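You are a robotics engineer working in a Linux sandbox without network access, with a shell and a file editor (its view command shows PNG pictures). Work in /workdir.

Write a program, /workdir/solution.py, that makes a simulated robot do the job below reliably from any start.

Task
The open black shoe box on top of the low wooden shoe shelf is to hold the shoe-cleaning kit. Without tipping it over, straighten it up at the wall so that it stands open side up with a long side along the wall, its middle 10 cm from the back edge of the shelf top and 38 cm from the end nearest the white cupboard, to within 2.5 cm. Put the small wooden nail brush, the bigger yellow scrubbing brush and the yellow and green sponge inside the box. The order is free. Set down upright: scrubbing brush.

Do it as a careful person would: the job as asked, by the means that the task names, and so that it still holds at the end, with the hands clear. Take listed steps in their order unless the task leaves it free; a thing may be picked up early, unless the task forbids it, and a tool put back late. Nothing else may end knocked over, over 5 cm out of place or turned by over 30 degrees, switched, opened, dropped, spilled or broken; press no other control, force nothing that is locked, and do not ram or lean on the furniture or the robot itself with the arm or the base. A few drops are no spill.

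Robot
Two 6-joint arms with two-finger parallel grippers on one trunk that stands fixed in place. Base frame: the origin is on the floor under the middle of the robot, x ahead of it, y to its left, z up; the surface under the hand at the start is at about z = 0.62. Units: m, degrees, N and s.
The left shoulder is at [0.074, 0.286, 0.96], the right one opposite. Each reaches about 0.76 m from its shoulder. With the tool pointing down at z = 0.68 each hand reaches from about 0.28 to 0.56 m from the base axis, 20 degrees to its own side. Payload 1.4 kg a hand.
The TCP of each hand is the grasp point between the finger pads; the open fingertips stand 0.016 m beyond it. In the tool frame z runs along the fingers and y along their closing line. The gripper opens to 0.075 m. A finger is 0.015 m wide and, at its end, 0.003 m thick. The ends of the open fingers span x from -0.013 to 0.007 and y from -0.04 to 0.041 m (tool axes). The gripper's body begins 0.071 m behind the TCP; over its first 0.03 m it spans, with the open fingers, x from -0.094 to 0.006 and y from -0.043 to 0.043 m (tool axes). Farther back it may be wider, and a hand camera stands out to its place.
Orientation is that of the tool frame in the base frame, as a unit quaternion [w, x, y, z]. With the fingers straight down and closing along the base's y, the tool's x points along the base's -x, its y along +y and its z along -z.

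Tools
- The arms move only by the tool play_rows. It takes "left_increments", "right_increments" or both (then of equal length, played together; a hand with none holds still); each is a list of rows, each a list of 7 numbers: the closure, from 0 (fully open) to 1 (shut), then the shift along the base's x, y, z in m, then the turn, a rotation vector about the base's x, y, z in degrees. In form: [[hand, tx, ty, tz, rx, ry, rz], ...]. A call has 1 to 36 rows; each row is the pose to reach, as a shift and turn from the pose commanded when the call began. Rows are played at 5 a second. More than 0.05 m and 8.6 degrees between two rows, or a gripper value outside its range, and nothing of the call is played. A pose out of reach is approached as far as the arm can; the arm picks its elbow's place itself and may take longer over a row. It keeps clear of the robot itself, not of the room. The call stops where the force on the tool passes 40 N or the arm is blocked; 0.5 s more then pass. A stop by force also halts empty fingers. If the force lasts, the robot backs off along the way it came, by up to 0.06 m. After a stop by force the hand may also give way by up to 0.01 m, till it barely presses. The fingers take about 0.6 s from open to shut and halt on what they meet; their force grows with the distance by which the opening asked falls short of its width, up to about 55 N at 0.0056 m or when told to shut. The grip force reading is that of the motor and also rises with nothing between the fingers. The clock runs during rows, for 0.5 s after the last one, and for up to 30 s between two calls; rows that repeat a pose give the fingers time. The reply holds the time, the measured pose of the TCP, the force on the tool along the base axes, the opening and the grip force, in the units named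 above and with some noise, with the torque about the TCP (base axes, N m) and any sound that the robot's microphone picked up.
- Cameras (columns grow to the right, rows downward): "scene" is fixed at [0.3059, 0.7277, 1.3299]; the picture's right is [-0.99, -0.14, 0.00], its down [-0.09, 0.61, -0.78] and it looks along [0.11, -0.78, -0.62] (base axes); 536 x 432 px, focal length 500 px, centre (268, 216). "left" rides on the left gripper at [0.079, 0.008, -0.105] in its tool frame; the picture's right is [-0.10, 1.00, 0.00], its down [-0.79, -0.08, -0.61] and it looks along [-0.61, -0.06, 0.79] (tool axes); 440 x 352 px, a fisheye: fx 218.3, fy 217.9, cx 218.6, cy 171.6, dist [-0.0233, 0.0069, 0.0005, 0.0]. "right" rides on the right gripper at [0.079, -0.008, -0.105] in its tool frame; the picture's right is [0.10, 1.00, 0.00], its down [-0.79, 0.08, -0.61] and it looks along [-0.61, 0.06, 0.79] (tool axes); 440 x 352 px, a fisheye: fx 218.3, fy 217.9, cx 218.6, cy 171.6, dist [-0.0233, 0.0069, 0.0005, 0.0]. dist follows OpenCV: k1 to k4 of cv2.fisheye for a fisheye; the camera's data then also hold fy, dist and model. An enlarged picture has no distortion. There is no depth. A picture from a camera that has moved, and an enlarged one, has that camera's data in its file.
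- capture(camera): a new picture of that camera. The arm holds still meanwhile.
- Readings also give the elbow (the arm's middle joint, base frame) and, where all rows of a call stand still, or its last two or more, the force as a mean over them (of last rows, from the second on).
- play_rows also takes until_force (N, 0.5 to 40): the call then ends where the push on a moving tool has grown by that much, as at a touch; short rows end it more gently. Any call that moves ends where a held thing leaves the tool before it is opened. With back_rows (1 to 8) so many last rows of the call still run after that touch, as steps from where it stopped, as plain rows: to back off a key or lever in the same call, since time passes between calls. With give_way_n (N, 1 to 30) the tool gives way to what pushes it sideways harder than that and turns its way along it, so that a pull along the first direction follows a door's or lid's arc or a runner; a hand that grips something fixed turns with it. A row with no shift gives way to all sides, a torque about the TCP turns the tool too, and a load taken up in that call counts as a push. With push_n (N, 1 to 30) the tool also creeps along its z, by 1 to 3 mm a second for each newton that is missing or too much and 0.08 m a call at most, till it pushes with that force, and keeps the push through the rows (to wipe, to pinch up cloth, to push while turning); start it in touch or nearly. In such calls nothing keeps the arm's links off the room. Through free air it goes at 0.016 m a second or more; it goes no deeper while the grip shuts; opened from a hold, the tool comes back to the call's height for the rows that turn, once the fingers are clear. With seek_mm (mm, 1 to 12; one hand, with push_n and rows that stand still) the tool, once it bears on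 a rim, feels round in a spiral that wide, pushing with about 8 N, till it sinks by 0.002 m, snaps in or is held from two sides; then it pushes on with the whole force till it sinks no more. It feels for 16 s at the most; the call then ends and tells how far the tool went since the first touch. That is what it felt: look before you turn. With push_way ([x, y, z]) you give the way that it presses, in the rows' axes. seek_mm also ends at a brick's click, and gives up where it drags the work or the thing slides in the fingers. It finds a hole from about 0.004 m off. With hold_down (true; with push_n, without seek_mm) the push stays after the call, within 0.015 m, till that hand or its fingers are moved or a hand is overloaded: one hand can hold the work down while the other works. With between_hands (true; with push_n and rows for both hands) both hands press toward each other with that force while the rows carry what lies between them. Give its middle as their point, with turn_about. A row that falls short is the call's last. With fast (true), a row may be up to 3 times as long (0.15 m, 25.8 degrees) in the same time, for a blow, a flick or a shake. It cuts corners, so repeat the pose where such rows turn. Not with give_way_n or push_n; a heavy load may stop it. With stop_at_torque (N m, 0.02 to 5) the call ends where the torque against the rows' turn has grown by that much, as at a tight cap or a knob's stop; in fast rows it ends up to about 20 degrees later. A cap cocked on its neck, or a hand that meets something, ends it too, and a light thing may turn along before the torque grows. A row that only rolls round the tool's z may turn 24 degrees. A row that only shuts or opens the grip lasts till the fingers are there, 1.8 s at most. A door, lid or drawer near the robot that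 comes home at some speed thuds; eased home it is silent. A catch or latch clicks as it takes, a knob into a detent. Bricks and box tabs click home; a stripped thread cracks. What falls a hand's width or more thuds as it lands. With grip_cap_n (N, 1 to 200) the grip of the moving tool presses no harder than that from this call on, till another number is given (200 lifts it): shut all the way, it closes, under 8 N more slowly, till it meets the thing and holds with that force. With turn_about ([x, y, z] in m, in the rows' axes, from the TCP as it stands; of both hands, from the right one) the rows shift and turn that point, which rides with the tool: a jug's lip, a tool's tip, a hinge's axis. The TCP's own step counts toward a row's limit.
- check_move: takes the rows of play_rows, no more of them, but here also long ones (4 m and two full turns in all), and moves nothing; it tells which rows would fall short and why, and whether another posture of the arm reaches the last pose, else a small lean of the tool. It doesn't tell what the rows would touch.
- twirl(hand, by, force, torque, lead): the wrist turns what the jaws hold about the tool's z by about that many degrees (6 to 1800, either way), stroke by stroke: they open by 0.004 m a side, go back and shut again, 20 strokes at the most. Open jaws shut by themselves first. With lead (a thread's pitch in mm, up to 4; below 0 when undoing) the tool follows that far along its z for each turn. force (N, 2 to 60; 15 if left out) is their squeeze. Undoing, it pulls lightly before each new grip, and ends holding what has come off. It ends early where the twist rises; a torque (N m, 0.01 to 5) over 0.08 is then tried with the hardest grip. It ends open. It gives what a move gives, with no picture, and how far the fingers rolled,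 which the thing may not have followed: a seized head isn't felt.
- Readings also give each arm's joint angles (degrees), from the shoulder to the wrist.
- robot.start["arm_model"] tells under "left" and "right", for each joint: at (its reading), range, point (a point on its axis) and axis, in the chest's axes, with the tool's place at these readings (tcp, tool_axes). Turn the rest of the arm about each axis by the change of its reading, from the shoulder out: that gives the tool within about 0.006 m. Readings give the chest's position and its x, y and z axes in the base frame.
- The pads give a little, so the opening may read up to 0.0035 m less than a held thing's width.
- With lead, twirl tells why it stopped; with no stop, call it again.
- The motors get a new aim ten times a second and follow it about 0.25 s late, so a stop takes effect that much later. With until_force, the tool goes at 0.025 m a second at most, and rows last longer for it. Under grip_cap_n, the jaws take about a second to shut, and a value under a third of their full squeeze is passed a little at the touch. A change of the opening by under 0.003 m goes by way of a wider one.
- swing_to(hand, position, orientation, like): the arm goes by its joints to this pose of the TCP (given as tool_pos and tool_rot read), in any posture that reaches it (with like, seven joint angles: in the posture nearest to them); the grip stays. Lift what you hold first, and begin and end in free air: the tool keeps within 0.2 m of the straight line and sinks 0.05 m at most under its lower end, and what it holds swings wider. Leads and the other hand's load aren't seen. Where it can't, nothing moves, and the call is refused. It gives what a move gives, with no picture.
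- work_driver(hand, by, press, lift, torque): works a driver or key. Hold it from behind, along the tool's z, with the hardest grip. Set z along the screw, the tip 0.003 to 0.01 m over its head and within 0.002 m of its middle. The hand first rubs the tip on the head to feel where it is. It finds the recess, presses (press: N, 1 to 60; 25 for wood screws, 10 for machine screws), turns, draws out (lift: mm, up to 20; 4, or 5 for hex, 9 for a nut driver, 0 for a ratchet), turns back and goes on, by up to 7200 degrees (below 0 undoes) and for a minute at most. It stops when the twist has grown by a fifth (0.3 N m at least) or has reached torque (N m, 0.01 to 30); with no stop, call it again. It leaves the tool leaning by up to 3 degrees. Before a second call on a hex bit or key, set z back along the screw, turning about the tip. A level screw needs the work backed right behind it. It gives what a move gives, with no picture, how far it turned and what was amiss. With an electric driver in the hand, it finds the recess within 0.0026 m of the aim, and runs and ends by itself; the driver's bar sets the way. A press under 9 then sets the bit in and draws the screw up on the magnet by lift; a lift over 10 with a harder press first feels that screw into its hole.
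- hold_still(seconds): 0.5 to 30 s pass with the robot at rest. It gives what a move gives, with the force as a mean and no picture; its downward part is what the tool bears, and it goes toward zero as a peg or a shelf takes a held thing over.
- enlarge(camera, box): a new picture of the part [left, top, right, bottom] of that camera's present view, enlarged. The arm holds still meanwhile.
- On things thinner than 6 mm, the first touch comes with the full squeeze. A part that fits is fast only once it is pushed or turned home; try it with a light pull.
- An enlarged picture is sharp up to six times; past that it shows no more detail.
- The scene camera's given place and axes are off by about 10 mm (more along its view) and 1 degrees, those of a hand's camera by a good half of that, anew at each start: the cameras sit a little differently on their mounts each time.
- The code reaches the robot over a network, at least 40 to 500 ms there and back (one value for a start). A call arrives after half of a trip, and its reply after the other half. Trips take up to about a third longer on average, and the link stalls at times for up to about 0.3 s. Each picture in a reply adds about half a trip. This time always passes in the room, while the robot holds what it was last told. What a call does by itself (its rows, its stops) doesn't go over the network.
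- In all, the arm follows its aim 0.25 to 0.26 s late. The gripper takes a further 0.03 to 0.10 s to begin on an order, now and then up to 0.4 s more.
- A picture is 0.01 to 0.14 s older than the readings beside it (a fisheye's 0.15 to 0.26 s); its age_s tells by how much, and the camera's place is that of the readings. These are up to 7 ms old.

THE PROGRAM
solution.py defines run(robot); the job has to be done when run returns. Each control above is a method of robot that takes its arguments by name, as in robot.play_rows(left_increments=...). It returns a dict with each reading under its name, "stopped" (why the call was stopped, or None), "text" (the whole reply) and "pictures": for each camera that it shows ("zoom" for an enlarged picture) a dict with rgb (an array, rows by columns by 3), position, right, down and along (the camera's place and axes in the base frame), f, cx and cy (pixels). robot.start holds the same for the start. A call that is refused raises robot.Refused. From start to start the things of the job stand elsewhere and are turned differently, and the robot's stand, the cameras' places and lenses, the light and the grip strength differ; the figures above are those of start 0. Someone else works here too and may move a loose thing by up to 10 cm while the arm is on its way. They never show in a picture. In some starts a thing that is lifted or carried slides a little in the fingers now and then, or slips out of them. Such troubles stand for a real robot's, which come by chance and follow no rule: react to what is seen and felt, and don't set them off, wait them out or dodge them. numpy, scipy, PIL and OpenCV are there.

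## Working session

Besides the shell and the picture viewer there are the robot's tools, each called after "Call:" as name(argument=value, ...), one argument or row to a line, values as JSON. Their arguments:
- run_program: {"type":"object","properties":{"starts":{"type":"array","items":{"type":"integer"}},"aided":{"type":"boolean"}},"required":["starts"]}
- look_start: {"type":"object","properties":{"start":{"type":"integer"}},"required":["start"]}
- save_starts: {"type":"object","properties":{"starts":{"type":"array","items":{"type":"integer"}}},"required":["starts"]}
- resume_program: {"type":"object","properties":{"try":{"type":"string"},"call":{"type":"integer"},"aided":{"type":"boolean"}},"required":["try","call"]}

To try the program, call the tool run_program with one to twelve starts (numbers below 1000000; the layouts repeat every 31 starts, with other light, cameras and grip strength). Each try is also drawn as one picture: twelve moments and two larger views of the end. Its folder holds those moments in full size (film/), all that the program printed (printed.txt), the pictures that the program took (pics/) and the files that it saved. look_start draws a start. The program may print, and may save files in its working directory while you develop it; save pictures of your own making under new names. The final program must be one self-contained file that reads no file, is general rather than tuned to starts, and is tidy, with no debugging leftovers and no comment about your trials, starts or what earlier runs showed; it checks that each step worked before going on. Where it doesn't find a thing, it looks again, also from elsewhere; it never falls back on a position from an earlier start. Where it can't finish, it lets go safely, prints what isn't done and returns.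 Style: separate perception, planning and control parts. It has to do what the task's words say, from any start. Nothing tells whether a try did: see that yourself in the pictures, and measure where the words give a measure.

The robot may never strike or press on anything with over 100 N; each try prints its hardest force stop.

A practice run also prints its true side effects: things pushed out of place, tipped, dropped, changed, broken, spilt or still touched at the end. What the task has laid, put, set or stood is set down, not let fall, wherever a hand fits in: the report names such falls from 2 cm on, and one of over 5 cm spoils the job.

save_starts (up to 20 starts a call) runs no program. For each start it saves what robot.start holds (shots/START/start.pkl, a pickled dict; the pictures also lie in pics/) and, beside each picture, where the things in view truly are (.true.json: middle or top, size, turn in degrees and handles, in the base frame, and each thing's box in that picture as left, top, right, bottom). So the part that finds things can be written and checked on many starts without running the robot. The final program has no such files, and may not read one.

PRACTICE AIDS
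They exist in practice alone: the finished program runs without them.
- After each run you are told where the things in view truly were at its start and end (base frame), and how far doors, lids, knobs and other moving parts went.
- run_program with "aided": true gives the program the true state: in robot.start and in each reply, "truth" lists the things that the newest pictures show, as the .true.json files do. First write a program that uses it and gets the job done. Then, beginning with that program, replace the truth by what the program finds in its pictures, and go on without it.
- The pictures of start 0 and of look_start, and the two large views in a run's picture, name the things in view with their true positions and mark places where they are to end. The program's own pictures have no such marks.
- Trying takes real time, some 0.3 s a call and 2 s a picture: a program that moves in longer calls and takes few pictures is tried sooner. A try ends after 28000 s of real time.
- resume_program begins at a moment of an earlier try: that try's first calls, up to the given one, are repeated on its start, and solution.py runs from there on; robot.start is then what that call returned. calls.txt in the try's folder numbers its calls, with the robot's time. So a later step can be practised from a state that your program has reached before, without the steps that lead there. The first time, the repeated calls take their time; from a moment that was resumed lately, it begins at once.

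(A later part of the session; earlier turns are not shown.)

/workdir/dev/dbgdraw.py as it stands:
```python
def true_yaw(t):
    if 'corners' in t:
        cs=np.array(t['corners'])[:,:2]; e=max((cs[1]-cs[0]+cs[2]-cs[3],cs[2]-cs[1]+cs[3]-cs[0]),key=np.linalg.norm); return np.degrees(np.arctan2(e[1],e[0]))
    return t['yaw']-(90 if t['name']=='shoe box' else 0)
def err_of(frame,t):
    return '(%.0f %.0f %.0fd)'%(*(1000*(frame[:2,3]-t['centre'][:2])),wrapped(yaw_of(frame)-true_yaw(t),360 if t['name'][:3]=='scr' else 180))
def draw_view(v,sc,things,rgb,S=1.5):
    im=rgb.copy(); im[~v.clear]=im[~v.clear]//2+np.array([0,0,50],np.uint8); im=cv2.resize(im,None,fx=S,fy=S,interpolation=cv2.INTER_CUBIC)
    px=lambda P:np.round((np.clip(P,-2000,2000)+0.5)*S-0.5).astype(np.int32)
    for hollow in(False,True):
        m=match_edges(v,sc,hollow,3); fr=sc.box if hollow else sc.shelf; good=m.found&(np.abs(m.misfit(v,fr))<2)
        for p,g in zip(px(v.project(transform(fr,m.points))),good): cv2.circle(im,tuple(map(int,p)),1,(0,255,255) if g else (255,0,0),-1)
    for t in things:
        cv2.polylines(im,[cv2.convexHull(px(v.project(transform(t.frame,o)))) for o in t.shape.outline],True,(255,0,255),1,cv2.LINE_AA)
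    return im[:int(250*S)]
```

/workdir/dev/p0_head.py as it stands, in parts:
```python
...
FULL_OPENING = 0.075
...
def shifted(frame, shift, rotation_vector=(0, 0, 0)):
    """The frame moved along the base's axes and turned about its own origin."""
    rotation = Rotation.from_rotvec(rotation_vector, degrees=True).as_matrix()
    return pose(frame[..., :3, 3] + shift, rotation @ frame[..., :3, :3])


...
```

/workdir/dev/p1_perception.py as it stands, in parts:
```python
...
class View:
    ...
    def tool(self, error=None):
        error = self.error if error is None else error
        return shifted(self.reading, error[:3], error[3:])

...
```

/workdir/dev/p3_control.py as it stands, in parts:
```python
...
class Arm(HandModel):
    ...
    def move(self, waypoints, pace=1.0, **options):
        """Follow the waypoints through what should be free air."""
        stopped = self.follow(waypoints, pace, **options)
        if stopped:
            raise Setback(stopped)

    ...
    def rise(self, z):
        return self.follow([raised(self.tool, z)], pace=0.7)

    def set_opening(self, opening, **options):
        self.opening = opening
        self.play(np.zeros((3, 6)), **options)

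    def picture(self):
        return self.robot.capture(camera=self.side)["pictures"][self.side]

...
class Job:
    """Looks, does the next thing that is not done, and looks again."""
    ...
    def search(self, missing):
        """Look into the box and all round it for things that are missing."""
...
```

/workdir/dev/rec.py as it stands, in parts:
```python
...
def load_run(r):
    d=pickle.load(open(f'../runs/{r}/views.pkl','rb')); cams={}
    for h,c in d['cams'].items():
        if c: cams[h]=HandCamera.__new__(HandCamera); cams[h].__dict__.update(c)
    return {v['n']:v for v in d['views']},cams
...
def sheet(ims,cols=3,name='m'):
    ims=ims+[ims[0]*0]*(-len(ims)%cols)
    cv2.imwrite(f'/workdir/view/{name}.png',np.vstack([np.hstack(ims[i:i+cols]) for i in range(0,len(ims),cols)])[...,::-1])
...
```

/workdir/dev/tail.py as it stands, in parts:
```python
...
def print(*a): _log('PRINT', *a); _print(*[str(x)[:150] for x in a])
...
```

```bash
cd /workdir/dev; cat p2_planning.py; cat tail.py; cat rec.py; cat build.sh
```

```text
# ======================================================================================
# Planning
# ======================================================================================

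FINGERS_DOWN = np.diag([-1.0, 1.0, -1.0])
ROBOT_TABLE = Block(pose(), (-0.3, -0.5, 0.84), (0.175, 0.5, 0.9))
WALL_GAP = 0.005                    # between the shelf's back edge and the wall
OVER_RIM = 0.04                     # room under what passes over the box
TRAVEL_Z = RIM_Z + OVER_RIM + 0.02  # of an empty hand
WALL_GRIP_DEPTH = 0.02              # of the TCP under the box's rim
WALL_GRIP_OPENING = 0.036
LEAST_ROOM = 0.003
BERTHS = {SPONGE.name: (0, -0.088), NAIL_BRUSH.name: (-0.028, 0.024), SCRUBBER.name: (0.035, 0.056)}


def tool_rotation(yaw, tilt=0, roll=0):
    """Fingers down, tilted about their closing line away from the camera, rolled and turned."""
    return turn("z", yaw) @ turn("x", roll) @ turn("y", np.negative(tilt)) @ FINGERS_DOWN


def raised(tool, z):
    """The tool's pose lifted to at least this height."""
    lifted = np.array(tool)
    lifted[..., 2, 3] = np.maximum(lifted[..., 2, 3], z)
    return lifted


def hand_spheres(opening):
    """Rows of x, y, z and radius in the tool frame that trace fingers, body, wrist and camera."""
    def line(start, end, count):
        return np.linspace(start, end, count)

    half = opening / 2
    finger = np.vstack([
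        line((0.007, half + 0.003, 0.016, 0), (0.007, half + 0.023, -0.06, 0), 7),
        line((-0.013, half + 0.003, 0.016, 0), (-0.094, half + 0.018, -0.066, 0), 10),
        line((0.007, half + 0.023, -0.072, 0), (-0.094, half + 0.023, -0.072, 0), 8)])
    flank = line((-0.009, 0.028, -0.086, 0.016), (-0.079, 0.028, -0.086, 0.016), 3)
    one_side = np.vstack([finger, flank])
    return np.vstack([one_side, one_side * (1, -1, 1, 1),
                      line((-0.009, 0, -0.086, 0.016), (-0.079, 0, -0.086, 0.016), 2),
                      line((-0.044, 0, -0.12, 0.035), (-0.044, 0, -0.24, 0.045), 4),
                      line((-0.005, 0, -0.112, 0.009), (0.065, 0, -0.11, 0.009), 6),
                      [(0.079, 0, -0.108, 0.019)]])


def shape_spheres(shape):
    """Points on the edges of a shape's cuboids, as spheres without a radius."""
    shares = np.stack(grid(np.linspace(0, 1, 5), (0, 0.5, 1), (0, 1)), -1)
    points = np.vstack([low + shares * np.subtract(high, low) for low, high in shape.parts])
    return np.c_[points, np.zeros(len(points))]


def room(frames, spheres, blocks):
    """For each frame, the least distance from the spheres that ride on it to any block."""
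    points = transform(frames, spheres[:, :3])
    gaps = [(block.distance(points) - spheres[:, 3]).min(-1) for block in blocks]
    return np.min(gaps + [np.ones(frames.shape[:-2])], axis=0)


def room_cost(gap):
    return np.where(gap < LEAST_ROOM, np.inf, (np.maximum(0.022 - gap, 0) / 0.012) ** 3)


def wall_block(scene):
    return Block(scene.shelf, (SHELF_SIZE[0] / 2 + WALL_GAP, -2, -1), (1, 2, 2))


def box_walls(box):
    (x, y), z, card = np.array(BOX_SIZE) / 2, RIM_Z - SHELF_Z, BOX_CARD / 2
    return ([Block(box, (side * x - card, -y, 0), (side * x + card, y, z)) for side in (-1, 1)]
            + [Block(box, (-x, side * y - card, 0), (x, side * y + card, z)) for side in (-1, 1)])


def thing_blocks(scene, without=None):
    return [block for name, thing in scene.things.items() if name != without for block in thing.blocks()]


def obstacles(scene, without=None):
    return [wall_block(scene), ROBOT_TABLE] + box_walls(scene.box) + thing_blocks(scene, without)


class Reach:
    """An arm's inverse kinematics, to tell how comfortably it takes a pose of the tool."""

    def __init__(self, model, chest):
        points = np.array(model["point"]) + chest
        self.base = points[0, :2]
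        self.shoulder = np.array([np.linalg.norm(points[1, :2] - self.base), points[1, 2]])
        upper, fore = points[3] - points[1], points[4] - points[3]
        self.upper, self.fore = np.linalg.norm(upper), np.linalg.norm(fore)
        self.crank = model["at"][3] - np.degrees(np.arccos(unit(upper) @ unit(fore)))
        axis = np.array(model["axis"][5])
        wrist = points[5] + axis * (axis @ (points[6] - points[5]))
        self.last = np.linalg.norm(wrist - points[4])
        self.wrist = np.array(model["tool_axes"]) @ (wrist - chest - model["tcp"])
        self.limits = np.array(model["range"])

    def posture(self, tool):
        """The slack left to the arm's limits, as a length, and the place of the wrist's motor."""
        wrist = transform(tool, [self.wrist])[..., 0, :]
        distance = np.linalg.norm(wrist[..., :2] - self.base, axis=-1)
        outward = unit((wrist - np.r_[self.base, 0]) * (1, 1, 0))
        fingers = tool[..., :3, 2]
        pitch = np.arctan2((fingers * outward).sum(-1), fingers[..., 2]) % (2 * np.pi)
        out = distance - self.shoulder[0] - self.last * np.sin(pitch)
        up = wrist[..., 2] - self.shoulder[1] - self.last * np.cos(pitch)
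        span = np.hypot(out, up)
        bend = np.arccos(np.clip((span ** 2 - self.upper ** 2 - self.fore ** 2)
                                 / (2 * self.upper * self.fore), -1, 1))
        lean = np.arctan2(out, up) - np.arctan2(self.fore * np.sin(bend),
                                                self.upper + self.fore * np.cos(bend))
        wrist_pitch = np.degrees(pitch - lean - bend) - self.crank
        axis = np.sin(pitch)[..., None] * (0, 0, 1) - np.cos(pitch)[..., None] * outward
        wrist_roll = np.degrees(np.arccos(np.clip(-(axis * tool[..., :3, 0]).sum(-1), -1, 1)))
        degrees_left = np.min([self.limits[3, 1] - np.degrees(bend) - self.crank,
                               self.limits[4, 1] - np.abs(wrist_pitch),
                               self.limits[6, 1] - wrist_roll], axis=0)
        slack = np.minimum(self.upper + self.fore - span - 0.008, 0.002 * (degrees_left - 4))
        return slack, wrist + 0.045 * axis


class HandModel:
    """What planning knows of a hand: its reach, its camera, and how far its readings are off."""

    MOTOR_RADIUS = 0.045

    def __init__(self, side, reach):
        self.side, self.reach = side, reach
        self.error, self.camera = np.zeros(6), None

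    def as_read(self, tool):
        return shifted(tool, -self.error[:3], -self.error[3:])

    def strain(self, tool, scene):
        """A cost that grows toward the end of the arm's reach and with its wrist near the wall."""
        slack, motor = self.reach.posture(self.as_read(tool))
        return (np.where(slack < 0, np.inf, (np.maximum(0.03 - slack, 0) / 0.022) ** 2)
                + room_cost(wall_block(scene).distance(motor) - self.MOTOR_RADIUS))

    def visit_cost(self, tools, travel_z, opening, scene, blocks):
        """The cost of lowering the hand to each of the poses from the travelling height."""
        cost = np.maximum(self.strain(tools, scene), self.strain(raised(tools, travel_z), scene))
        able = np.isfinite(cost)
        cost[able] += room_cost(room(tools[able], hand_spheres(opening), blocks))
        return cost


# ---------------------------------------------------------------- putting a thing into the box

@dataclass
class Transfer:
    """How to move a thing: the tool's poses in the thing's frame, and where the thing is to go."""
    hand: HandModel
    name: str
    take: np.ndarray
    put: np.ndarray
    place: np.ndarray
    cost: float


def grip_opening(shape):
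    return min(FULL_OPENING, shape.width + 0.024)


def release_opening(shape):
    return min(FULL_OPENING, shape.width + 0.014)


def carry_height(shape):
    return RIM_Z + OVER_RIM + shape.grip[2]


def holds_of(shape):
    """Poses of the tool in a thing's frame that grip it across, and how awkward each is."""
    yaw, tilt, roll = grid((0, 180), (-16, -8, 0, 8, 16, 24, 32, 40), (-18, -9, 0, 9, 18))
    holds = pose(shape.grip, tool_rotation(yaw, tilt, roll))
    lowest = transform(holds, hand_spheres(grip_opening(shape))[:, :3])[..., 2].min(-1)
    holds[:, 2, 3] += np.maximum(0.004 - lowest, 0)
    return holds, 0.3 * ((tilt - 6) / 25) ** 2 + (roll / 14) ** 2


def berths(scene, name):
    """A thing's own place in the box, either way round."""
    return scene.box @ standing(*BERTHS[name], np.array([90, -90]), BOX_CARD)


def floor_places(scene, shape):
    """Poses of a shape all over the box's floor."""
    x, y, yaw = grid(np.arange(-0.07, 0.071, 0.007), np.arange(-0.12, 0.121, 0.008), np.arange(0, 360, 15))
    places = scene.box @ standing(x, y, yaw, BOX_CARD)
    return places[scene.in_box(transform(places, shape_spheres(shape)[:, :3])).all(1)]


def crowding(scene, shape, places, later):
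    """A cost for lack of room at each place, and for taking room from the things that come later."""
    spheres = shape_spheres(shape)
    reserved = [block for other in later
                for block in replace(scene.things[other], frame=berths(scene, other)[0]).blocks()]
    return (room_cost(room(places, spheres, box_walls(scene.box) + thing_blocks(scene, shape.name)))
            + 5 * ramp(room(places, spheres, reserved), 0.018, -0.005) ** 2)


def best_places(hand, shape, scene, holds, places, cost):
    """For each hold the best of the places, and its cost with that of taking the hand there."""
    order = np.argsort(cost)[:np.isfinite(cost).sum()]
    blocks = obstacles(scene, shape.name)
    chosen, costs = np.zeros_like(holds), np.full(len(holds), np.inf)
    for k, hold in enumerate(holds):
        for part in np.array_split(order, 1 + len(order) // 150):
            if len(part) == 0 or cost[part[0]] > min(costs[k], costs.min() + 2):
                break
            total = cost[part] + hand.visit_cost(places[part] @ hold, carry_height(shape),
                                                 release_opening(shape), scene, blocks)
            if total.min() < costs[k]:
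                chosen[k], costs[k] = places[part[total.argmin()]], total.min()
    return chosen, costs


def plan_transfer(hands, scene, name, places, later=()):
    """The best way to put a thing at one of the places; its cost is infinite if there is none.

    A flat thing may be put down with the hand leaning a little differently than it took it.
    """
    thing = scene.things[name]
    shape = thing.shape
    holds, awkward = holds_of(shape)
    cosines = (np.einsum("aij,bij->ab", holds[:, :3, :3], holds[:, :3, :3]) - 1) / 2
    slant = np.degrees(np.arccos(np.clip(cosines, -1, 1)))
    slant_cost = np.where(slant > (1 if name == SCRUBBER.name else 19), np.inf, (slant / 12) ** 2)
    cost = crowding(scene, shape, places, later)
    best = Transfer(None, name, None, None, None, np.inf)
    for hand in hands:
        taking = awkward + hand.visit_cost(thing.frame @ holds, carry_height(shape),
                                           grip_opening(shape), scene, obstacles(scene, name))
        pairs = taking[:, None] + slant_cost
        puts = np.flatnonzero(pairs.min(0) < min(best.cost, taking.min() + 4))
        chosen, putting = best_places(hand, shape, scene, holds[puts], places, cost)
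        for put, place, total in zip(puts, chosen, putting + pairs.min(0)[puts]):
            if total < best.cost:
                best = Transfer(hand, name, holds[pairs[:, put].argmin()], holds[put], place, total)
    return best


def plan_place(hand, scene, shape, hold, later):
    """The best place in the box for a thing that is already held, or None."""
    places = floor_places(scene, shape)
    (place,), (cost,) = best_places(hand, shape, scene, hold[None], places, crowding(scene, shape, places, later))
    return place if np.isfinite(cost) else None


def packing_cost(hands, scene, names):
    """How hard it is to put the named things into their berths, with the box where it is."""
    scene, total = replace(scene, things=dict(scene.things)), 0
    for name in names:
        total += min(plan_transfer(hands, scene, name, berths(scene, name)).cost, 10)
        scene.things[name] = replace(scene.things[name], frame=berths(scene, name)[0])
    return total


# ---------------------------------------------------------------- sliding the box

@dataclass
class Slide:
    """How to slide the box: the tool's pose in the box's frame, and the box's way."""
    hand: HandModel
    hold: np.ndarray
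    path: np.ndarray
    cost: float


def box_path(scene, target):
    """Poses of the box on its way to the target; it turns early, before it nears the wall."""
    share = np.linspace(0, 1, 11)
    change = difference(scene.box, target)
    return standing(scene.box[0, 3] + share ** 1.5 * change[0], scene.box[1, 3] + share * change[1],
                    yaw_of(scene.box) + np.minimum(share / 0.7, 1) * change[5])


def with_box_at(scene, box):
    """The scene after the box has been slid to this pose with all that is in it."""
    motion = box @ np.linalg.inv(scene.box)
    return Scene(scene.shelf, box, {
        name: replace(thing, frame=motion @ thing.frame) if scene.in_box(thing.position) else thing
        for name, thing in scene.things.items()})


def plan_slide(hands, scene, target):
    """The best grip on the box's front wall or an end wall to slide it to the target."""
    half_x, half_y = np.array(BOX_SIZE) / 2
    spots = ([(-half_x, y, yaw) for y in (-0.08, -0.04, 0, 0.04, 0.08) for yaw in (-90, 90)]
             + [(x, side * half_y, 0) for x in (-0.05, 0) for side in (-1, 1)])
    spot, tilt = grid(np.arange(len(spots)), (-10, 0, 10, 20, 30, 40))
    x, y, yaw = np.array(spots)[spot].T
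    holds = pose(np.c_[x, y, np.full(len(x), RIM_Z - SHELF_Z - WALL_GRIP_DEPTH)], tool_rotation(yaw, tilt))
    awkward = 0.5 * ((tilt - 15) / 20) ** 2 + 40 * (np.hypot(x, y) - half_x)
    path = box_path(scene, target)
    spheres = hand_spheres(WALL_GRIP_OPENING)
    for box in path[[0, -1]]:
        blocks = [wall_block(scene), ROBOT_TABLE] + thing_blocks(with_box_at(scene, box))
        awkward = awkward + room_cost(room(box @ holds, spheres, blocks))
    tools = path[:, None] @ holds
    tools = np.concatenate([tools, raised(tools[[0, -1]], TRAVEL_Z)])
    costs = np.array([awkward + hand.strain(tools, scene).max(0) for hand in hands])
    hand, hold = np.unravel_index(costs.argmin(), costs.shape)
    return Slide(hands[hand], holds[hold], path, costs.min())


def loading_poses(scene):
    """Straight poses, away from the wall, to which the box can slide without touching anything."""
    loose = [thing for thing in scene.things.values() if not scene.in_box(thing.position)]

    def gap(box):
        return min([room(thing.frame, shape_spheres(thing.shape), [box_block(box)]) for thing in loose] + [1])

    here = shelf_block(scene.shelf).local(scene.box[:3, 3])
    x, y = grid((-0.05, 0.0), np.clip(here[1] + np.array([-0.08, -0.04, 0, 0.04, 0.08]), -0.19, 0.19))
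    needed = min(0.015, gap(scene.box) - 0.003)
    return [target for target in scene.shelf @ standing(x, y, 0, 0)
            if min(gap(box) for box in box_path(scene, target)) > needed]


def plan_loading_pose(hands, scene, names):
    """A pose at which the box is much easier to fill than where it stands, or None."""
    best, least = None, packing_cost(hands, scene, names) - 2
    for target in loading_poses(scene):
        cost = (packing_cost(hands, with_box_at(scene, target), names) + plan_slide(hands, scene, target).cost
                + 3 * np.linalg.norm(target[:3, 3] - scene.box[:3, 3]))
        if cost < least:
            best, least = target, cost
    return best


# ---------------------------------------------------------------- ways through the air

def blend(start, end, shares):
    """Poses between two of the tool; its heading never passes through the backward direction."""
    headings = [np.degrees(np.arctan2(-tool[0, 1], tool[1, 1])) for tool in (start, end)]
    first, last = (Rotation.from_matrix(turn("z", -heading) @ tool[:3, :3])
                   for heading, tool in zip(headings, (start, end)))
    shares = np.asarray(shares, float)
    leans = Rotation.from_rotvec(shares[:, None] * (last * first.inv()).as_rotvec()) * first
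    return pose(start[:3, 3] + shares[:, None] * (end[:3, 3] - start[:3, 3]),
                turn("z", np.interp(shares, (0, 1), headings)) @ leans.as_matrix())


def plan_route(hand, scene, start, end, opening, travel_z):
    """Waypoints to the end: straight where that is free, else up, over and down.

    The way over bends back toward the shoulder where the wall or the arm's reach asks for it.
    """
    shares = np.linspace(0, 1, 13)
    spheres, blocks = hand_spheres(opening), obstacles(scene)
    straight = blend(start, end, shares)
    gaps = room(straight, spheres, blocks)
    if (gaps.min() >= max(0.008, min(0.03, gaps[0] - 0.002, gaps[-1] - 0.002))
            and np.isfinite(hand.strain(straight[1:-1], scene)).all()):
        return list(straight[1:])
    over = blend(raised(start, travel_z), raised(end, travel_z), shares)
    back = unit(np.r_[hand.reach.base - over[6, :2, 3], 0]) * np.sin(np.pi * shares)[:, None]
    ways = [shifted(over, bend * back) for bend in (0, 0.02, 0.04, 0.07, 0.1, -0.03, -0.06)]
    costs = [np.minimum(hand.strain(way, scene) + room_cost(room(way, spheres, blocks)), 100).sum()
             for way in ways]
    return list(ways[np.argmin(costs)]) + [end]


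def watch_pose(scene, side):
    """Where a hand waits over its end of the shelf, with the whole top in its camera's view."""
    return scene.shelf @ pose((-0.115, 0.31 * SIDES[side], 0.34), tool_rotation(0, 8))


def best_pose(hand, scene, tools, dislike):
    """Of several poses for the open hand, the one with the least dislike, strain and lack of room."""
    cost = dislike + hand.visit_cost(tools, 0, FULL_OPENING, scene, obstacles(scene))
    return tools[np.minimum(cost, 1000 - tools[:, 2, 3]).argmin()]


def hover_pose(hand, scene, grip):
    """A pose over a grip, drawn back toward the camera so that it sees what lies there."""
    back, up = grid(np.arange(-0.02, 0.061, 0.01), np.arange(0.05, 0.171, 0.02))
    toward_camera = unit(grip[:3, 0] * (1, 1, 0))
    tools = shifted(grip, back[:, None] * toward_camera + up[:, None] * (0, 0, 1))
    wanted = up * (0.35 - grip[:3, 2] @ toward_camera)
    return best_pose(hand, scene, tools, 20 * np.abs(back - wanted) + 15 * up)


def approach_pose(hand, scene, over):
    """A pose near one over the box, drawn back so that the camera sees a wall from outside."""
    back, tilt = grid(np.arange(0, 0.181, 0.015), (0, -8, -16))
    toward_camera = unit(over[:3, 0] * (1, 1, 0))
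    tools = shifted(over @ pose((0, 0, 0), turn("y", -tilt)), back[:, None] * toward_camera + (0, 0, 0.02))
    cameras = tools @ hand.camera.mount
    upper_sight = cameras[:, :3, 2] - 0.6 * cameras[:, :3, 1]
    at_rim = cameras[:, :3, 3] + upper_sight * ((RIM_Z - cameras[:, 2, 3]) / upper_sight[:, 2])[:, None]
    column = Block.centred(scene.box, BOX_SIZE, -1, 1)
    outside = np.minimum(column.distance(at_rim), column.distance(cameras[:, :3, 3]))
    return best_pose(hand, scene, tools, 40 * np.maximum(0.04 - outside, 0) + 10 * back - 0.02 * tilt)


def lookout_pose(hand, scene, point):
    """A pose from which the hand's camera looks steeply down at a point on the shelf."""
    x, y, tilt = grid(np.arange(-0.2, 0.11, 0.025), np.arange(-0.15, 0.16, 0.05), (-20, -10, 0, 10, 20))
    tools = pose(np.c_[point[0] + x, point[1] + y, np.full(len(x), RIM_Z + 0.09)], tool_rotation(0, tilt))
    cameras = tools @ hand.camera.mount
    sight = unit(point - cameras[:, :3, 3])
    off_axis = np.linalg.norm(sight - unit(cameras[:, :3, 2] - 0.3 * cameras[:, :3, 1]), axis=1)
    return best_pose(hand, scene, tools, 10 * (sight[:, :2] ** 2).sum(1) + 10 * off_axis ** 2)




# ---- development recorder
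import pickle, sys, time, traceback
np.set_printoptions(precision=1, suppress=True, linewidth=200)
_L = dict(log=[], views=[], truth={}, n=0, job=None)
def _log(*a): _L['log'].append(' '.join(map(str, a)))
def _where():
    return '>'.join(f.name for f in traceback.extract_stack() if f.name in Job.__dict__ and f.name not in ('carry_out', 'do_next'))
def _ang(T):
    y, r, t = Rotation.from_matrix(T[:3, :3] @ FINGERS_DOWN).as_euler('ZXY', degrees=True); return '%.0f/%.0f/%.0f' % (y, -t, r)
class _Rec:
    def __init__(s, r): s.r = r; s.start = r.start; s.Refused = r.Refused; s.truth(r.start)
    def truth(s, o):
        for t in o.get('truth') or []:
            if not (t['name'] == 'shoe box' and 'top' in t): _L['truth'][t['name']] = t
    def __getattr__(s, n):
        def f(**k):
            o = getattr(s.r, n)(**k); _L['n'] += 1; s.truth(o)
            if n == 'play_rows':
                h = 'left' if 'left_increments' in k else 'right'; rows = k[h + '_increments']
                T = pose(o[h + '_tool_pos'], Rotation.from_quat(o[h + '_tool_rot'], scalar_first=True).as_matrix())
                _log(f"#{_L['n']} {o['time_s']:.0f}s {_where()} {h[0]} n{len(rows)} g{rows[-1][0]:.2f}", ' '.join(f'{a[:5]}={b}' for a, b in k.items() if 'incr' not in a),
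                     'p(%.0f %.0f %.0f)' % tuple(1000 * T[:3, 3]), _ang(T), 'F(%.0f %.0f %.0f)' % tuple(o[h + '_force']), 'w%.1f/%.0f' % (1000 * o[h + '_grip_width'], o[h + '_grip_force']),
                     o['stopped'] or '', ' '.join(l for l in o['text'].split('\n') if 'sound' in l.lower() or 'heard' in l.lower()))
            if n == 'capture': _L['rgb'] = o['pictures'][k['camera']]['rgb']
            return o
        return f
_view0, _look0, _notice0, _run0 = Arm.view, Job.look, Job.notice, run
def _view(arm):
    v = _view0(arm); v.rec = dict(n=_L['n'], side=arm.side, where=_where(), rgb=_L['rgb'], reading=arm.reading, error0=arm.error.copy(), width=arm.width, truth=dict(_L['truth']),
        load=arm.load and (SHAPES.index(arm.load.shape), arm.load.frame.copy()), found=[])
    sc = _L['job'].scene
    if sc: v.rec.update(shelf=sc.shelf, box0=sc.box, things={n: (SHAPES.index(t.shape), t.frame) for n, t in sc.things.items()})
    _L['views'].append(v.rec); return v
def _fix(sc):
    T = _L['truth']; return pose(T['shoe shelf top']['top']) @ np.linalg.inv(sc.shelf) if 'shoe shelf top' in T else np.eye(4)
def _look(job, arms, *a, **k):
    vs = _look0(job, arms, *a, **k); sc = job.scene; T = _L['truth']
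    for v, arm in zip(vs, arms): v.rec.update(error=v.error.copy(), box=sc.box, load1=arm.load and (SHAPES.index(arm.load.shape), arm.load.frame.copy()))
    _log(f"  #{_L['n']} look", *['e(%.0f %.0f %.0f|%.1f %.1f %.1f)' % (*(1000 * v.error[:3]), *v.error[3:]) for v in vs], 'agree %.2f %.2f' % edge_agreement(vs, sc, True),
         'box', err_of(_fix(sc) @ sc.box, T['shoe box']) if 'shoe box' in T else '(%.0f %.0f %.0fd)' % (*(1000 * sc.box[:2, 3]), yaw_of(sc.box)))
    return vs
def _notice(job, views, names, *a, **k):
    got = _notice0(job, views, names, *a, **k); sc = job.scene; T = _L['truth']
    for v in views: v.rec['found'] = [(SHAPES.index(sc.things[n].shape), sc.things[n].frame) for n in got]
    _L['log'][-1] += ''.join(f" | {n[:3]}{SHAPES.index(sc.things[n].shape)} {sc.things[n].score:.2f} " + (err_of(_fix(sc) @ sc.things[n].frame, T[n]) if n in T else '(%.0f %.0f %.0fd)' % (*(1000 * sc.things[n].position[:2]), yaw_of(sc.things[n].frame))) for n in sorted(got)) + ''.join(f' | {n[:3]} MISSING' for n in set(names) - got)
    return got
Arm.view, Job.look, Job.notice = _view, _look, _notice
_init0 = Job.__init__
def _init(job, robot): _init0(job, robot); _L['job'] = job
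Job.__init__ = _init
_print = print
def print(*a): _log('PRINT', *a); _print(*[str(x)[:150] for x in a])
def run(robot):
    try: _run0(_Rec(robot))
    except Exception: _log(traceback.format_exc()); _print(traceback.format_exc()[-400:])
    finally:
        open('log.txt', 'w').write('\n'.join(_L['log']) + '\n')
        pickle.dump(dict(views=_L['views'], cams={a.side: a.camera and a.camera.__dict__ for a in _L['job'].arms}), open('views.pkl', 'wb'))
import sys,pickle,time,glob,os
os.chdir('/workdir/dev')
exec(''.join(open(f).read() for f in('p0_head.py','p1_perception.py','p2_planning.py','p3_control.py','dbgdraw.py')))
np.set_printoptions(precision=2,suppress=True,linewidth=200)
def load_run(r):
    d=pickle.load(open(f'../runs/{r}/views.pkl','rb')); cams={}
    for h,c in d['cams'].items():
        if c: cams[h]=HandCamera.__new__(HandCamera); cams[h].__dict__.update(c)
    return {v['n']:v for v in d['views']},cams
def remake(v,cams,after=True):
    view=View(cams[v['side']],v['rgb'],v['reading'],v['error'] if after and 'error' in v else v['error0'],v['width'])
    sc=Scene(v['shelf'],v['box'] if after and 'box' in v else v['box0'],{n:Thing(SHAPES[i],f) for n,(i,f) in v['things'].items()}) if 'shelf' in v else None
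    return view,sc
def sheet(ims,cols=3,name='m'):
    ims=ims+[ims[0]*0]*(-len(ims)%cols)
    cv2.imwrite(f'/workdir/view/{name}.png',np.vstack([np.hstack(ims[i:i+cols]) for i in range(0,len(ims),cols)])[...,::-1])
if __name__=='__main__':
    ims=[]; S=float(os.environ.get('S',1))
    for a in sys.argv[1:]:
        if '_' in a: V,cams=load_run(a); run_=a; continue
        v=V[int(a)]; view,sc=remake(v,cams)
        th=[Thing(SHAPES[i],f) for i,f in v['found']]
        ld=v.get('load1') or v['load']
        if ld: th.append(Thing(SHAPES[ld[0]],shifted(view.reading,view.error[:3],view.error[3:])@ld[1]))
        im=draw_view(view,sc,th,v['rgb'],S) if sc and not os.environ.get('RAW') else cv2.resize(v['rgb'][:250],None,fx=S,fy=S,interpolation=cv2.INTER_CUBIC)
        im=np.ascontiguousarray(im); cv2.putText(im,f"{run_[9:]}#{a}",(2,12),0,0.4,(255,255,0)); ims.append(im)
    sheet(ims,min(3,len(ims)))
#!/bin/bash
cd /workdir/dev
if [ "$1" = final ]; then cat p0_head.py p1_perception.py p2_planning.py p3_control.py > ../solution.py
else (cat p0_head.py p1_perception.py p2_planning.py p3_control.py; echo; cat dbgdraw.py $@ tail.py) > ../solution.py; fi
python -c "import ast;ast.parse(open('/workdir/solution.py').read())"; wc -l ../solution.py
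```

```bash
cd /workdir/dev; RAW=1 S=1.5 python rec.py 009_start19 23 35 38; sed -n 20,60p ../runs/009_start19/log.txt | cut -c1-220
```

```text
#25 43s pack>put>travel r n21 g1.00  p(531 -126 828) 103/-8/-8 F(-5 -3 -0) w57.5/4  
  #27 look e(-1 -1 1|0.7 -1.6 -1.6) e(2 -3 0|0.8 -0.6 1.1) agree 0.83 0.00 box (-0 -1 0d)
#28 47s pack>put r n6 g1.00  p(516 -78 799) 105/-8/-8 F(-2 -2 1) w57.5/3  
  #29 look e(2 -2 0|0.9 -0.5 1.1) agree 0.77 0.07 box (-0 -1 0d)
#30 49s pack>put r n5 g1.00  p(520 -77 780) 104/-8/-9 F(-1 -1 1) w57.5/3  
#31 50s pack>put r n6 g1.00  p(518 -80 741) 104/-9/-8 F(0 0 2) w57.5/3  
#32 52s pack>put r n6 g1.00  p(513 -82 692) 104/-9/-7 F(-4 -5 2) w57.5/3  
#33 54s pack>put r n5 g1.00  p(519 -80 668) 104/-9/-8 F(-6 -4 2) w57.5/4  
#34 56s pack>put r n5 g1.00  p(521 -78 652) 104/-9/-9 F(-4 -3 2) w57.5/3  
  #35 look e(4 -0 0|0.9 -1.0 1.5) agree 1.00 1.00 box (-0 -1 0d)
#36 57s pack>put>release r n3 g0.00  p(521 -78 652) 104/-9/-9 F(0 -0 2) w74.5/0  
#37 59s pack>put>release r n5 g0.00  p(514 -82 672) 104/-9/-8 F(6 4 -4) w74.5/0  
  #38 look e(1 -1 0|0.5 -0.5 1.5) agree 0.96 0.78 box (-0 -1 0d)
#39 62s pack>put>release r n9 g0.00  p(514 -84 797) 104/-9/-7 F(1 0 -2) w74.5/0  
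#40 63s pack>put>release r n3 g0.00  p(514 -84 797) 104/-9/-7 F(1 -0 -3) w74.5/0  
#41 67s survey>travel r n19 g0.00  p(366 -357 968) -1/8/-2 F(4 -0 2) w74.5/0  
  #43 look e(-1 -1 2|0.8 -1.6 -1.5) e(-1 -3 -1|0.7 -1.1 1.8) agree 0.90 0.44 box (-0 -1 0d) | nai3 1.00 (-0 -0 -0d) | pol2 1.00 (530 -373 24d) | scr0 1.00 (-1 -0 0d)
#44 74s pack>take>travel r n12 g0.00  p(377 -214 698) -54/32/-1 F(-0 -2 2) w74.5/0  heard: thud, thud, thud
  #45 look e(-2 -1 3|1.1 0.3 1.4) agree 0.93 0.83 box (-0 -1 0d) | nai3 0.96 (-2 0 0d)
#46 76s pack>take r n6 g0.20  p(406 -244 702) -53/33/-0 F(-3 -1 3) w59.5/0  
#47 78s pack>take r n4 g0.20  p(408 -245 689) -52/33/-0 F(-0 1 3) w59.5/0  
#48 79s pack>take r n4 g0.20  p(403 -246 677) -52/33/-1 F(-2 0 2) w59.5/0  
  #49 look e(-1 -0 3|1.0 0.2 1.6) agree 0.56 0.00 box (-0 -1 0d) | nai3 0.94 (-2 -0 -1d)
#50 81s pack>take r n4 g0.20  p(406 -246 664) -53/33/-0 F(-1 -1 2) w59.5/0  
#51 83s pack>take r n4 g0.20  p(404 -247 651) -53/33/-1 F(-3 -0 4) w59.5/0  
#52 84s pack>take r n4 g0.20  p(405 -247 641) -53/33/-1 F(-2 -0 2) w59.5/0  
#53 86s pack>take r n3 g1.00 grip_=40 p(408 -245 641) -53/33/0 F(-2 -0 3) w35.4/37  
  #54 look e(-0 -1 3|0.8 0.2 1.5) agree 0.79 0.93 box (-0 -1 0d)
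#55 89s pack>put r n10 g1.00  p(401 -248 787) -53/32/-2 F(0 -0 -3) w35.4/38  
#56 94s pack>put>travel r n24 g1.00  p(514 -150 825) 96/16/1 F(-9 -3 -1) w35.4/37  
#57 96s pack>put>travel r n3 g1.00  p(520 -145 827) 103/16/1 F(-6 -2 -2) w35.4/38  
  #59 look e(-1 -1 2|0.8 -1.6 -1.5) e(3 -4 1|1.1 -1.4 1.3) agree 0.86 0.00 box (-0 -2 0d)
#60 101s pack>put r n11 g1.00  p(466 29 798) 104/31/1 F(-1 -2 -0) w35.4/37  
  #61 look e(1 -5 3|1.5 -1.9 1.9) agree 0.74 0.47 box (-0 -2 0d)
#62 103s pack>put r n5 g1.00  p(466 34 769) 103/31/2 F(-5 -4 2) w35.4/38  
#63 105s pack>put r n6 g1.00  p(469 35 740) 103/31/2 F(-2 -2 2) w35.4/38  
#64 107s pack>put r n7 g1.00  p(465 32 687) 103/31/3 F(-6 -3 1) w35.4/38  
#65 108s pack>put r n5 g1.00  p(470 36 663) 103/31/2 F(-3 -1 3) w35.4/38  
#66 110s pack>put r n5 g1.00  p(468 35 647) 103/32/2 F(-3 -3 3) w35.4/38  
  #67 look e(1 -5 3|1.5 -1.9 1.9) agree 0.00 0.00 box (-0 -2 0d)
#68 112s pack>put>release r n3 g0.33  p(468 35 644) 103/32/2 F(-3 -2 3) w50.3/0  
```

View /workdir/view/m.png

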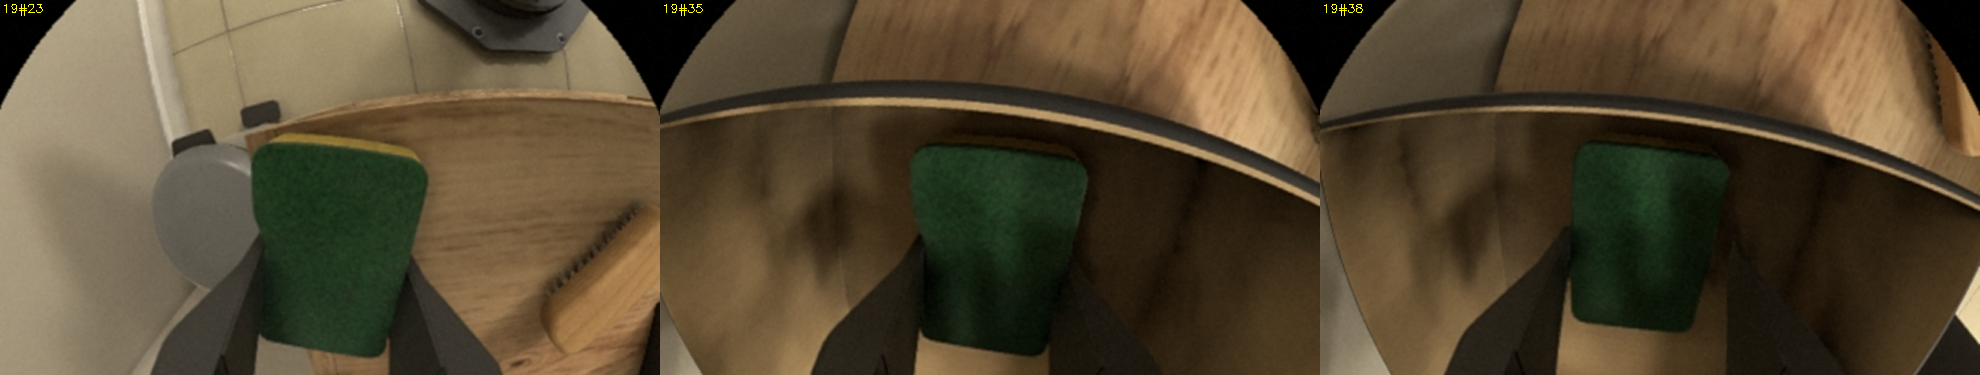

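```bash
cd /workdir/dev; cat > /tmp/a.py <<'E'
exec(open('/workdir/dev/rec.py').read().split("if __name__")[0])
V,c=load_run('009_start19')
ims=[cv2.resize(V[n]['rgb'][60:260,120:320],None,fx=3,fy=3,interpolation=cv2.INTER_CUBIC) for n in (35,38,43)]
ims=[np.clip(255*(i/255.)**0.6,0,255).astype(np.uint8) for i in ims]
sheet(ims)
E
python /tmp/a.py; ls ../runs/009_start19 ../runs/009_start19/film
```

```text
../runs/009_start19:
calls.txt
film
film.png
log.txt
pics
printed.txt
solution.py
views.pkl

../runs/009_start19/film:
00_0s.png
01_23s.png
02_35s.png
03_54s.png
04_67s.png
05_86s.png
06_101s.png
07_122s.png
08_137s.png
09_162s.png
10_186s.png
11_214s.png
```

View /workdir/view/m.png

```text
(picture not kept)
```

```bash
cd /workdir/dev; cat > /tmp/b.py <<'E'
import glob,re,numpy as np
for d in sorted(glob.glob('/workdir/runs/00[679]_*')):
    L=open(d+'/log.txt').read().split('\n')
    for i,l in enumerate(L):
        m=re.search(r'w(\d+\.\d)/',l)
        if m and ('put' in l) and 'g0.00' in l:
            prev=[x for x in L[:i] if ' p(' in x][-1]
            if 'g1.00' not in prev: continue
            nxt=[x for x in L[i+1:] if ' p(' in x][0]
            P=lambda s:np.array(re.search(r' p\((.*?)\)',s).group(1).split(),float)
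            a=re.search(r'\) (-?\d+)/(-?\d+)/(-?\d+)',l).groups(); yaw=np.radians(float(a[0]))
            dd=P(nxt)-P(prev); y=np.array([-np.sin(yaw),np.cos(yaw),0])
            print(d[-12:],a,'z',P(l)[2],'side %.1f up %.0f'%(dd@y,dd[2]),re.search(r'w\S+',prev.split('F(')[1]).group(0))
E
python /tmp/b.py
```

```text
s/006_start0 ('104', '-16', '1') z 648.0 side 6.1 up 132 w47.6/8
s/007_start1 ('107', '-5', '-19') z 657.0 side 5.3 up 131 w38.6/7
/007_start10 ('92', '-7', '-8') z 654.0 side 3.1 up 134 w42.6/7
s/007_start2 ('110', '-6', '9') z 644.0 side 6.8 up 132 w39.9/9
s/007_start3 ('105', '-18', '-7') z 658.0 side 2.7 up 132 w42.9/8
s/007_start4 ('106', '-16', '3') z 647.0 side 5.2 up 134 w48.0/8
s/007_start5 ('107', '-18', '-5') z 651.0 side 8.4 up 134 w47.5/8
s/007_start6 ('1', '6', '9') z 663.0 side -1.0 up 131 w38.0/8
s/007_start7 ('110', '-14', '-8') z 670.0 side 2.9 up 119 w41.6/7
s/007_start8 ('107', '-15', '4') z 646.0 side 3.7 up 142 w48.0/8
s/007_start9 ('105', '-8', '-18') z 673.0 side 2.7 up 118 w40.3/8
/009_start11 ('102', '-15', '-3') z 645.0 side 3.4 up 24 w58.3/3
/009_start12 ('89', '8', '-21') z 659.0 side -0.0 up 22 w53.8/4
/009_start13 ('104', '-10', '-18') z 660.0 side 0.5 up 25 w58.5/3
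/009_start14 ('92', '-8', '-9') z 650.0 side 5.2 up 21 w57.6/4
/009_start15 ('106', '-8', '10') z 653.0 side 1.2 up 21 w55.0/4
/009_start16 ('103', '-15', '1') z 644.0 side 3.4 up 24 w58.5/4
/009_start17 ('107', '-15', '3') z 646.0 side 2.5 up 25 w57.6/4
/009_start18 ('106', '-13', '-3') z 645.0 side 0.3 up 25 w58.2/4
/009_start19 ('104', '-9', '-9') z 652.0 side 7.8 up 20 w57.5/3
s/009_start5 ('107', '-16', '-4') z 652.0 side 3.7 up 22 w58.8/4
```

```bash
cd /workdir/dev; cat > x_base.py <<'E'

def x_snap(arm, label, _ims=[]):
    im = arm.picture()["rgb"][30:270, 90:350]
    im = np.ascontiguousarray(np.clip(255 * (im / 255.) ** 0.7, 0, 255).astype(np.uint8))
    cv2.putText(im, label, (2, 12), 0, 0.45, (255, 255, 0)); _ims.append(im)
    ims = _ims + [im * 0] * (-len(_ims) % 5)
    cv2.imwrite("sheet.png", np.vstack([np.hstack(ims[i:i + 5]) for i in range(0, len(ims), 5)])[..., ::-1])
E
cat > x_rel.py <<'E'
def run(robot):
    job = Job(robot); arm = job.arms[1]
    low = arm.tool
    arm.set_opening(FULL_OPENING); x_snap(arm, "open")
    arm.rise(arm.tool[2, 3] + 0.035); x_snap(arm, "up35")
    arm.rise(low[2, 3] + 0.05); x_snap(arm, "up50")
    up = arm.tool
    # lower again and step outward
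    arm.move([shifted(low, (0, 0, 0.02))], pace=0.45); arm.move([shifted(low, (0, 0, 0.01))], pace=0.45); arm.move([low], pace=0.45); x_snap(arm, "down")
    for h in np.arange(0.004, 0.06, 0.006):
        arm.move([shifted(low, (0, 0, h))], pace=0.45)
    x_snap(arm, "stepped up")
E
./build.sh x_base.py x_rel.py
```

```text
1628 ../solution.py
```

Call:
resume_program(
  try="009_start19",
  call=35,
  aided=true,
)

```text
start 19: the program ran to its end; ended at 81 s after 21 calls; force stops 0; side effects: none; picture: runs/010_start19/film.png
truly, at the start (base frame, m): shoe box middle [0.502, 0.007, 0.678], turned 105.0 degrees; shoe shelf top top [0.475, -0.05, 0.62], turned -90.0 degrees; nail brush middle [0.404, -0.246, 0.637], turned -51.0 degrees; shoe box top [0.502, 0.007, 0.624], turned 105.0 degrees; scrubbing brush middle [0.498, 0.242, 0.662], turned -174.0 degrees; sponge middle [0.372, -0.39, 0.636]; shoe dryer door middle [0.432, 0.751, 0.985], turned to 0.0 degrees (shut 0.0, open 110.0); shoe dryer knob middle [0.493, 0.736, 0.829], turned to 0.0 degrees (shut 0.0, open 90.0); neutral polish lid middle [0.529, -0.37, 0.639], turned 0.0 degrees; neutral shoe polish tin middle [0.529, -0.37, 0.63], turned 0.0 degrees
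truly, at the end (base frame, m): shoe box middle [0.501, 0.006, 0.678], turned 105.0 degrees; shoe shelf top top [0.475, -0.05, 0.62], turned -90.0 degrees; nail brush middle [0.404, -0.246, 0.637], turned -51.0 degrees; shoe box top [0.501, 0.006, 0.624], turned 105.0 degrees; scrubbing brush middle [0.498, 0.242, 0.662], turned -174.0 degrees; sponge middle [0.52, -0.079, 0.64]; neutral polish lid middle [0.529, -0.37, 0.639], turned 0.0 degrees; neutral shoe polish tin middle [0.529, -0.37, 0.63], turned 0.0 degrees; flat trainer middle [0.469, 0.095, 0.478], turned -177.0 degrees; flat trainer middle [0.469, 0.22, 0.478], turned 178.0 degrees
truly, parts that move: shoe dryer door turns from 0 (shut) to 110 (open) degrees: 0 at the start, 0 to 0 on the way, 0 at the end; shoe dryer knob turns from 0 (shut) to 90 (open) degrees: 0 at the start, 0 to 0 on the way, 0 at the end; pedal bin lid turns from 0 (shut) to 94 (open) degrees: -0 at the start, -0 to -0 on the way, -0 at the end
```

```bash
cd /workdir/runs/010_start19; cut -c1-120 log.txt
```

```text
#1 57s  r n3 g0.00  p(520 -78 652) 104/-9/-9 F(-0 -1 1) w74.5/0  
#3 59s  r n5 g0.00  p(515 -82 672) 104/-9/-8 F(6 4 -3) w74.5/0  
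#5 61s  r n5 g0.00  p(516 -82 703) 104/-9/-8 F(4 4 -3) w74.5/0  
#7 63s  r n5 g0.00  p(521 -78 684) 104/-8/-9 F(-4 -3 3) w74.5/0  
#8 65s  r n5 g0.00  p(522 -78 664) 104/-8/-10 F(-6 -3 2) w74.5/0  
#9 66s  r n4 g0.00  p(523 -76 655) 104/-8/-10 F(-1 -1 2) w74.5/0  
#11 68s  r n4 g0.00  p(523 -77 653) 104/-8/-10 F(2 1 0) w74.5/0  
#12 69s  r n4 g0.00  p(520 -79 654) 104/-9/-9 F(6 4 -2) w74.5/0  
#13 71s  r n4 g0.00  p(513 -83 664) 104/-9/-7 F(4 2 -4) w74.5/0  
#14 72s  r n4 g0.00  p(518 -81 672) 104/-9/-9 F(1 1 -2) w74.5/0  
#15 74s  r n4 g0.00  p(521 -77 680) 104/-9/-9 F(0 0 -1) w74.5/0  
#16 75s  r n4 g0.00  p(524 -75 689) 104/-8/-10 F(5 3 -3) w74.5/0  
#17 76s  r n4 g0.00  p(519 -79 691) 104/-8/-9 F(4 3 -1) w74.5/0  
#18 78s  r n4 g0.00  p(518 -80 696) 104/-9/-9 F(0 1 -2) w74.5/0  
#19 79s  r n4 g0.00  p(522 -77 706) 104/-8/-10 F(2 2 -2) w74.5/0  
#20 81s  r n4 g0.00  p(521 -77 711) 104/-8/-10 F(4 2 -1) w74.5/0  
```

View /workdir/runs/010_start19/sheet.png

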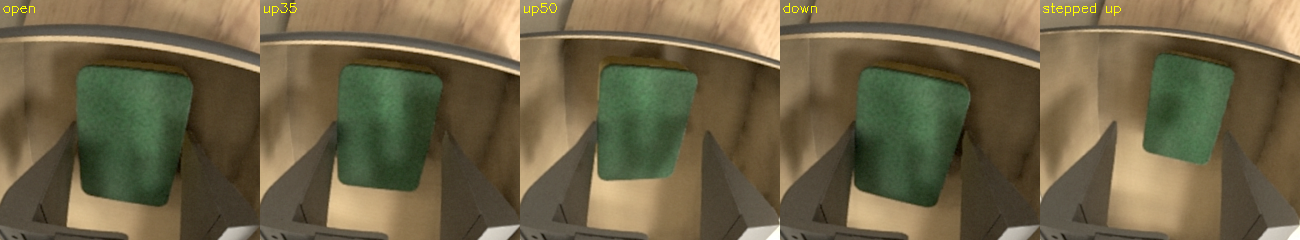

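```bash
cd /workdir/runs; for d in 009_*; do echo $d; grep -h look $d/log.txt | tail -2 | sed 's/.*agree/ /' | cut -c1-200; done
```

```text
009_start11
  0.93 0.78 box (0 -0 0d) | nai3 0.92 (2 -1 3d) | scr0 0.90 (-1 3 -1d) | spo1 1.00 (-0 -1 -0d)
  1.00 1.00 box (0 -0 0d) | nai3 1.00 (2 -0 1d) | scr0 0.74 (-1 6 -3d) | spo1 1.00 (-1 -2 0d)
009_start12
  0.89 0.52 box (-2 -1 -0d) | nai3 0.90 (-0 -1 4d) | scr0 0.80 (-3 2 -2d) | spo1 1.00 (-1 -2 -0d)
  0.99 0.87 box (-2 -1 -0d) | nai3 0.92 (1 2 1d) | scr0 0.66 (-3 -2 2d) | spo1 1.00 (-1 -1 1d)
009_start13
  0.89 0.29 box (-1 1 0d) | nai3 0.98 (-0 0 0d) | scr0 0.79 (-0 4 -1d) | spo1 1.00 (-2 0 -0d)
  0.94 0.75 box (-1 1 0d) | nai3 0.96 (0 1 0d) | scr0 0.68 (-4 1 2d) | spo1 1.00 (-2 -1 1d)
009_start14
  0.94 0.70 box (-1 0 0d) | pol2 1.00 (622 -346 27d) | scr0 0.62 (-1 -12 -180d)
  0.97 0.90 box (-1 0 0d) | scr MISSING
009_start15
  0.97 0.88 box (0 0 0d) | nai3 0.98 (2 0 -0d) | scr0 0.93 (-1 3 -2d) | spo1 1.00 (-1 0 0d)
  1.00 1.00 box (0 0 0d) | nai3 0.94 (2 1 -0d) | scr0 0.80 (-2 -0 0d) | spo1 0.98 (-1 -1 0d)
009_start16
  0.81 0.19 box (0 0 0d) | nai3 0.82 (12 -2 1d) | scr0 0.87 (-1 0 -1d) | spo1 0.97 (0 -1 0d)
  0.99 0.96 box (0 0 0d) | nai3 0.98 (3 1 0d) | scr0 0.70 (-2 -0 1d) | spo1 1.00 (-1 -1 0d)
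009_start17
  0.83 0.32 box (-0 1 -0d) | nai3 0.96 (2 2 -0d) | scr0 0.82 (-1 5 -3d) | spo1 1.00 (-0 1 -0d)
  0.96 0.79 box (-0 1 -0d) | nai3 1.00 (3 1 1d) | scr0 0.80 (0 -3 1d) | spo1 1.00 (-1 -1 0d)
009_start18
  0.84 0.38 box (-3 -1 -0d) | nai3 0.74 (-2 -1 3d) | scr0 0.89 (-3 3 -2d) | spo1 0.99 (-2 -1 -0d)
  0.98 0.92 box (-3 -1 -0d) | nai3 0.96 (0 -0 -0d) | scr0 0.75 (-2 -3 1d) | spo1 1.00 (-3 -2 0d)
009_start19
  0.93 0.73 box (-1 -2 -0d) | nai3 0.90 (1 -2 1d) | scr0 0.73 (-3 -3 -1d) | spo MISSING
  0.98 0.87 box (-1 -2 -0d) | nai3 0.94 (1 -1 0d) | scr0 0.81 (-3 -2 1d) | spo MISSING
009_start5
  0.89 0.55 box (0 0 -0d) | nai3 0.92 (3 -0 -0d) | scr0 0.78 (-0 3 -2d) | spo1 1.00 (0 -1 1d)
  0.99 0.97 box (0 0 -0d) | nai3 1.00 (3 1 1d) | scr0 0.78 (0 6 -2d) | spo1 0.98 (0 -1 0d)
```

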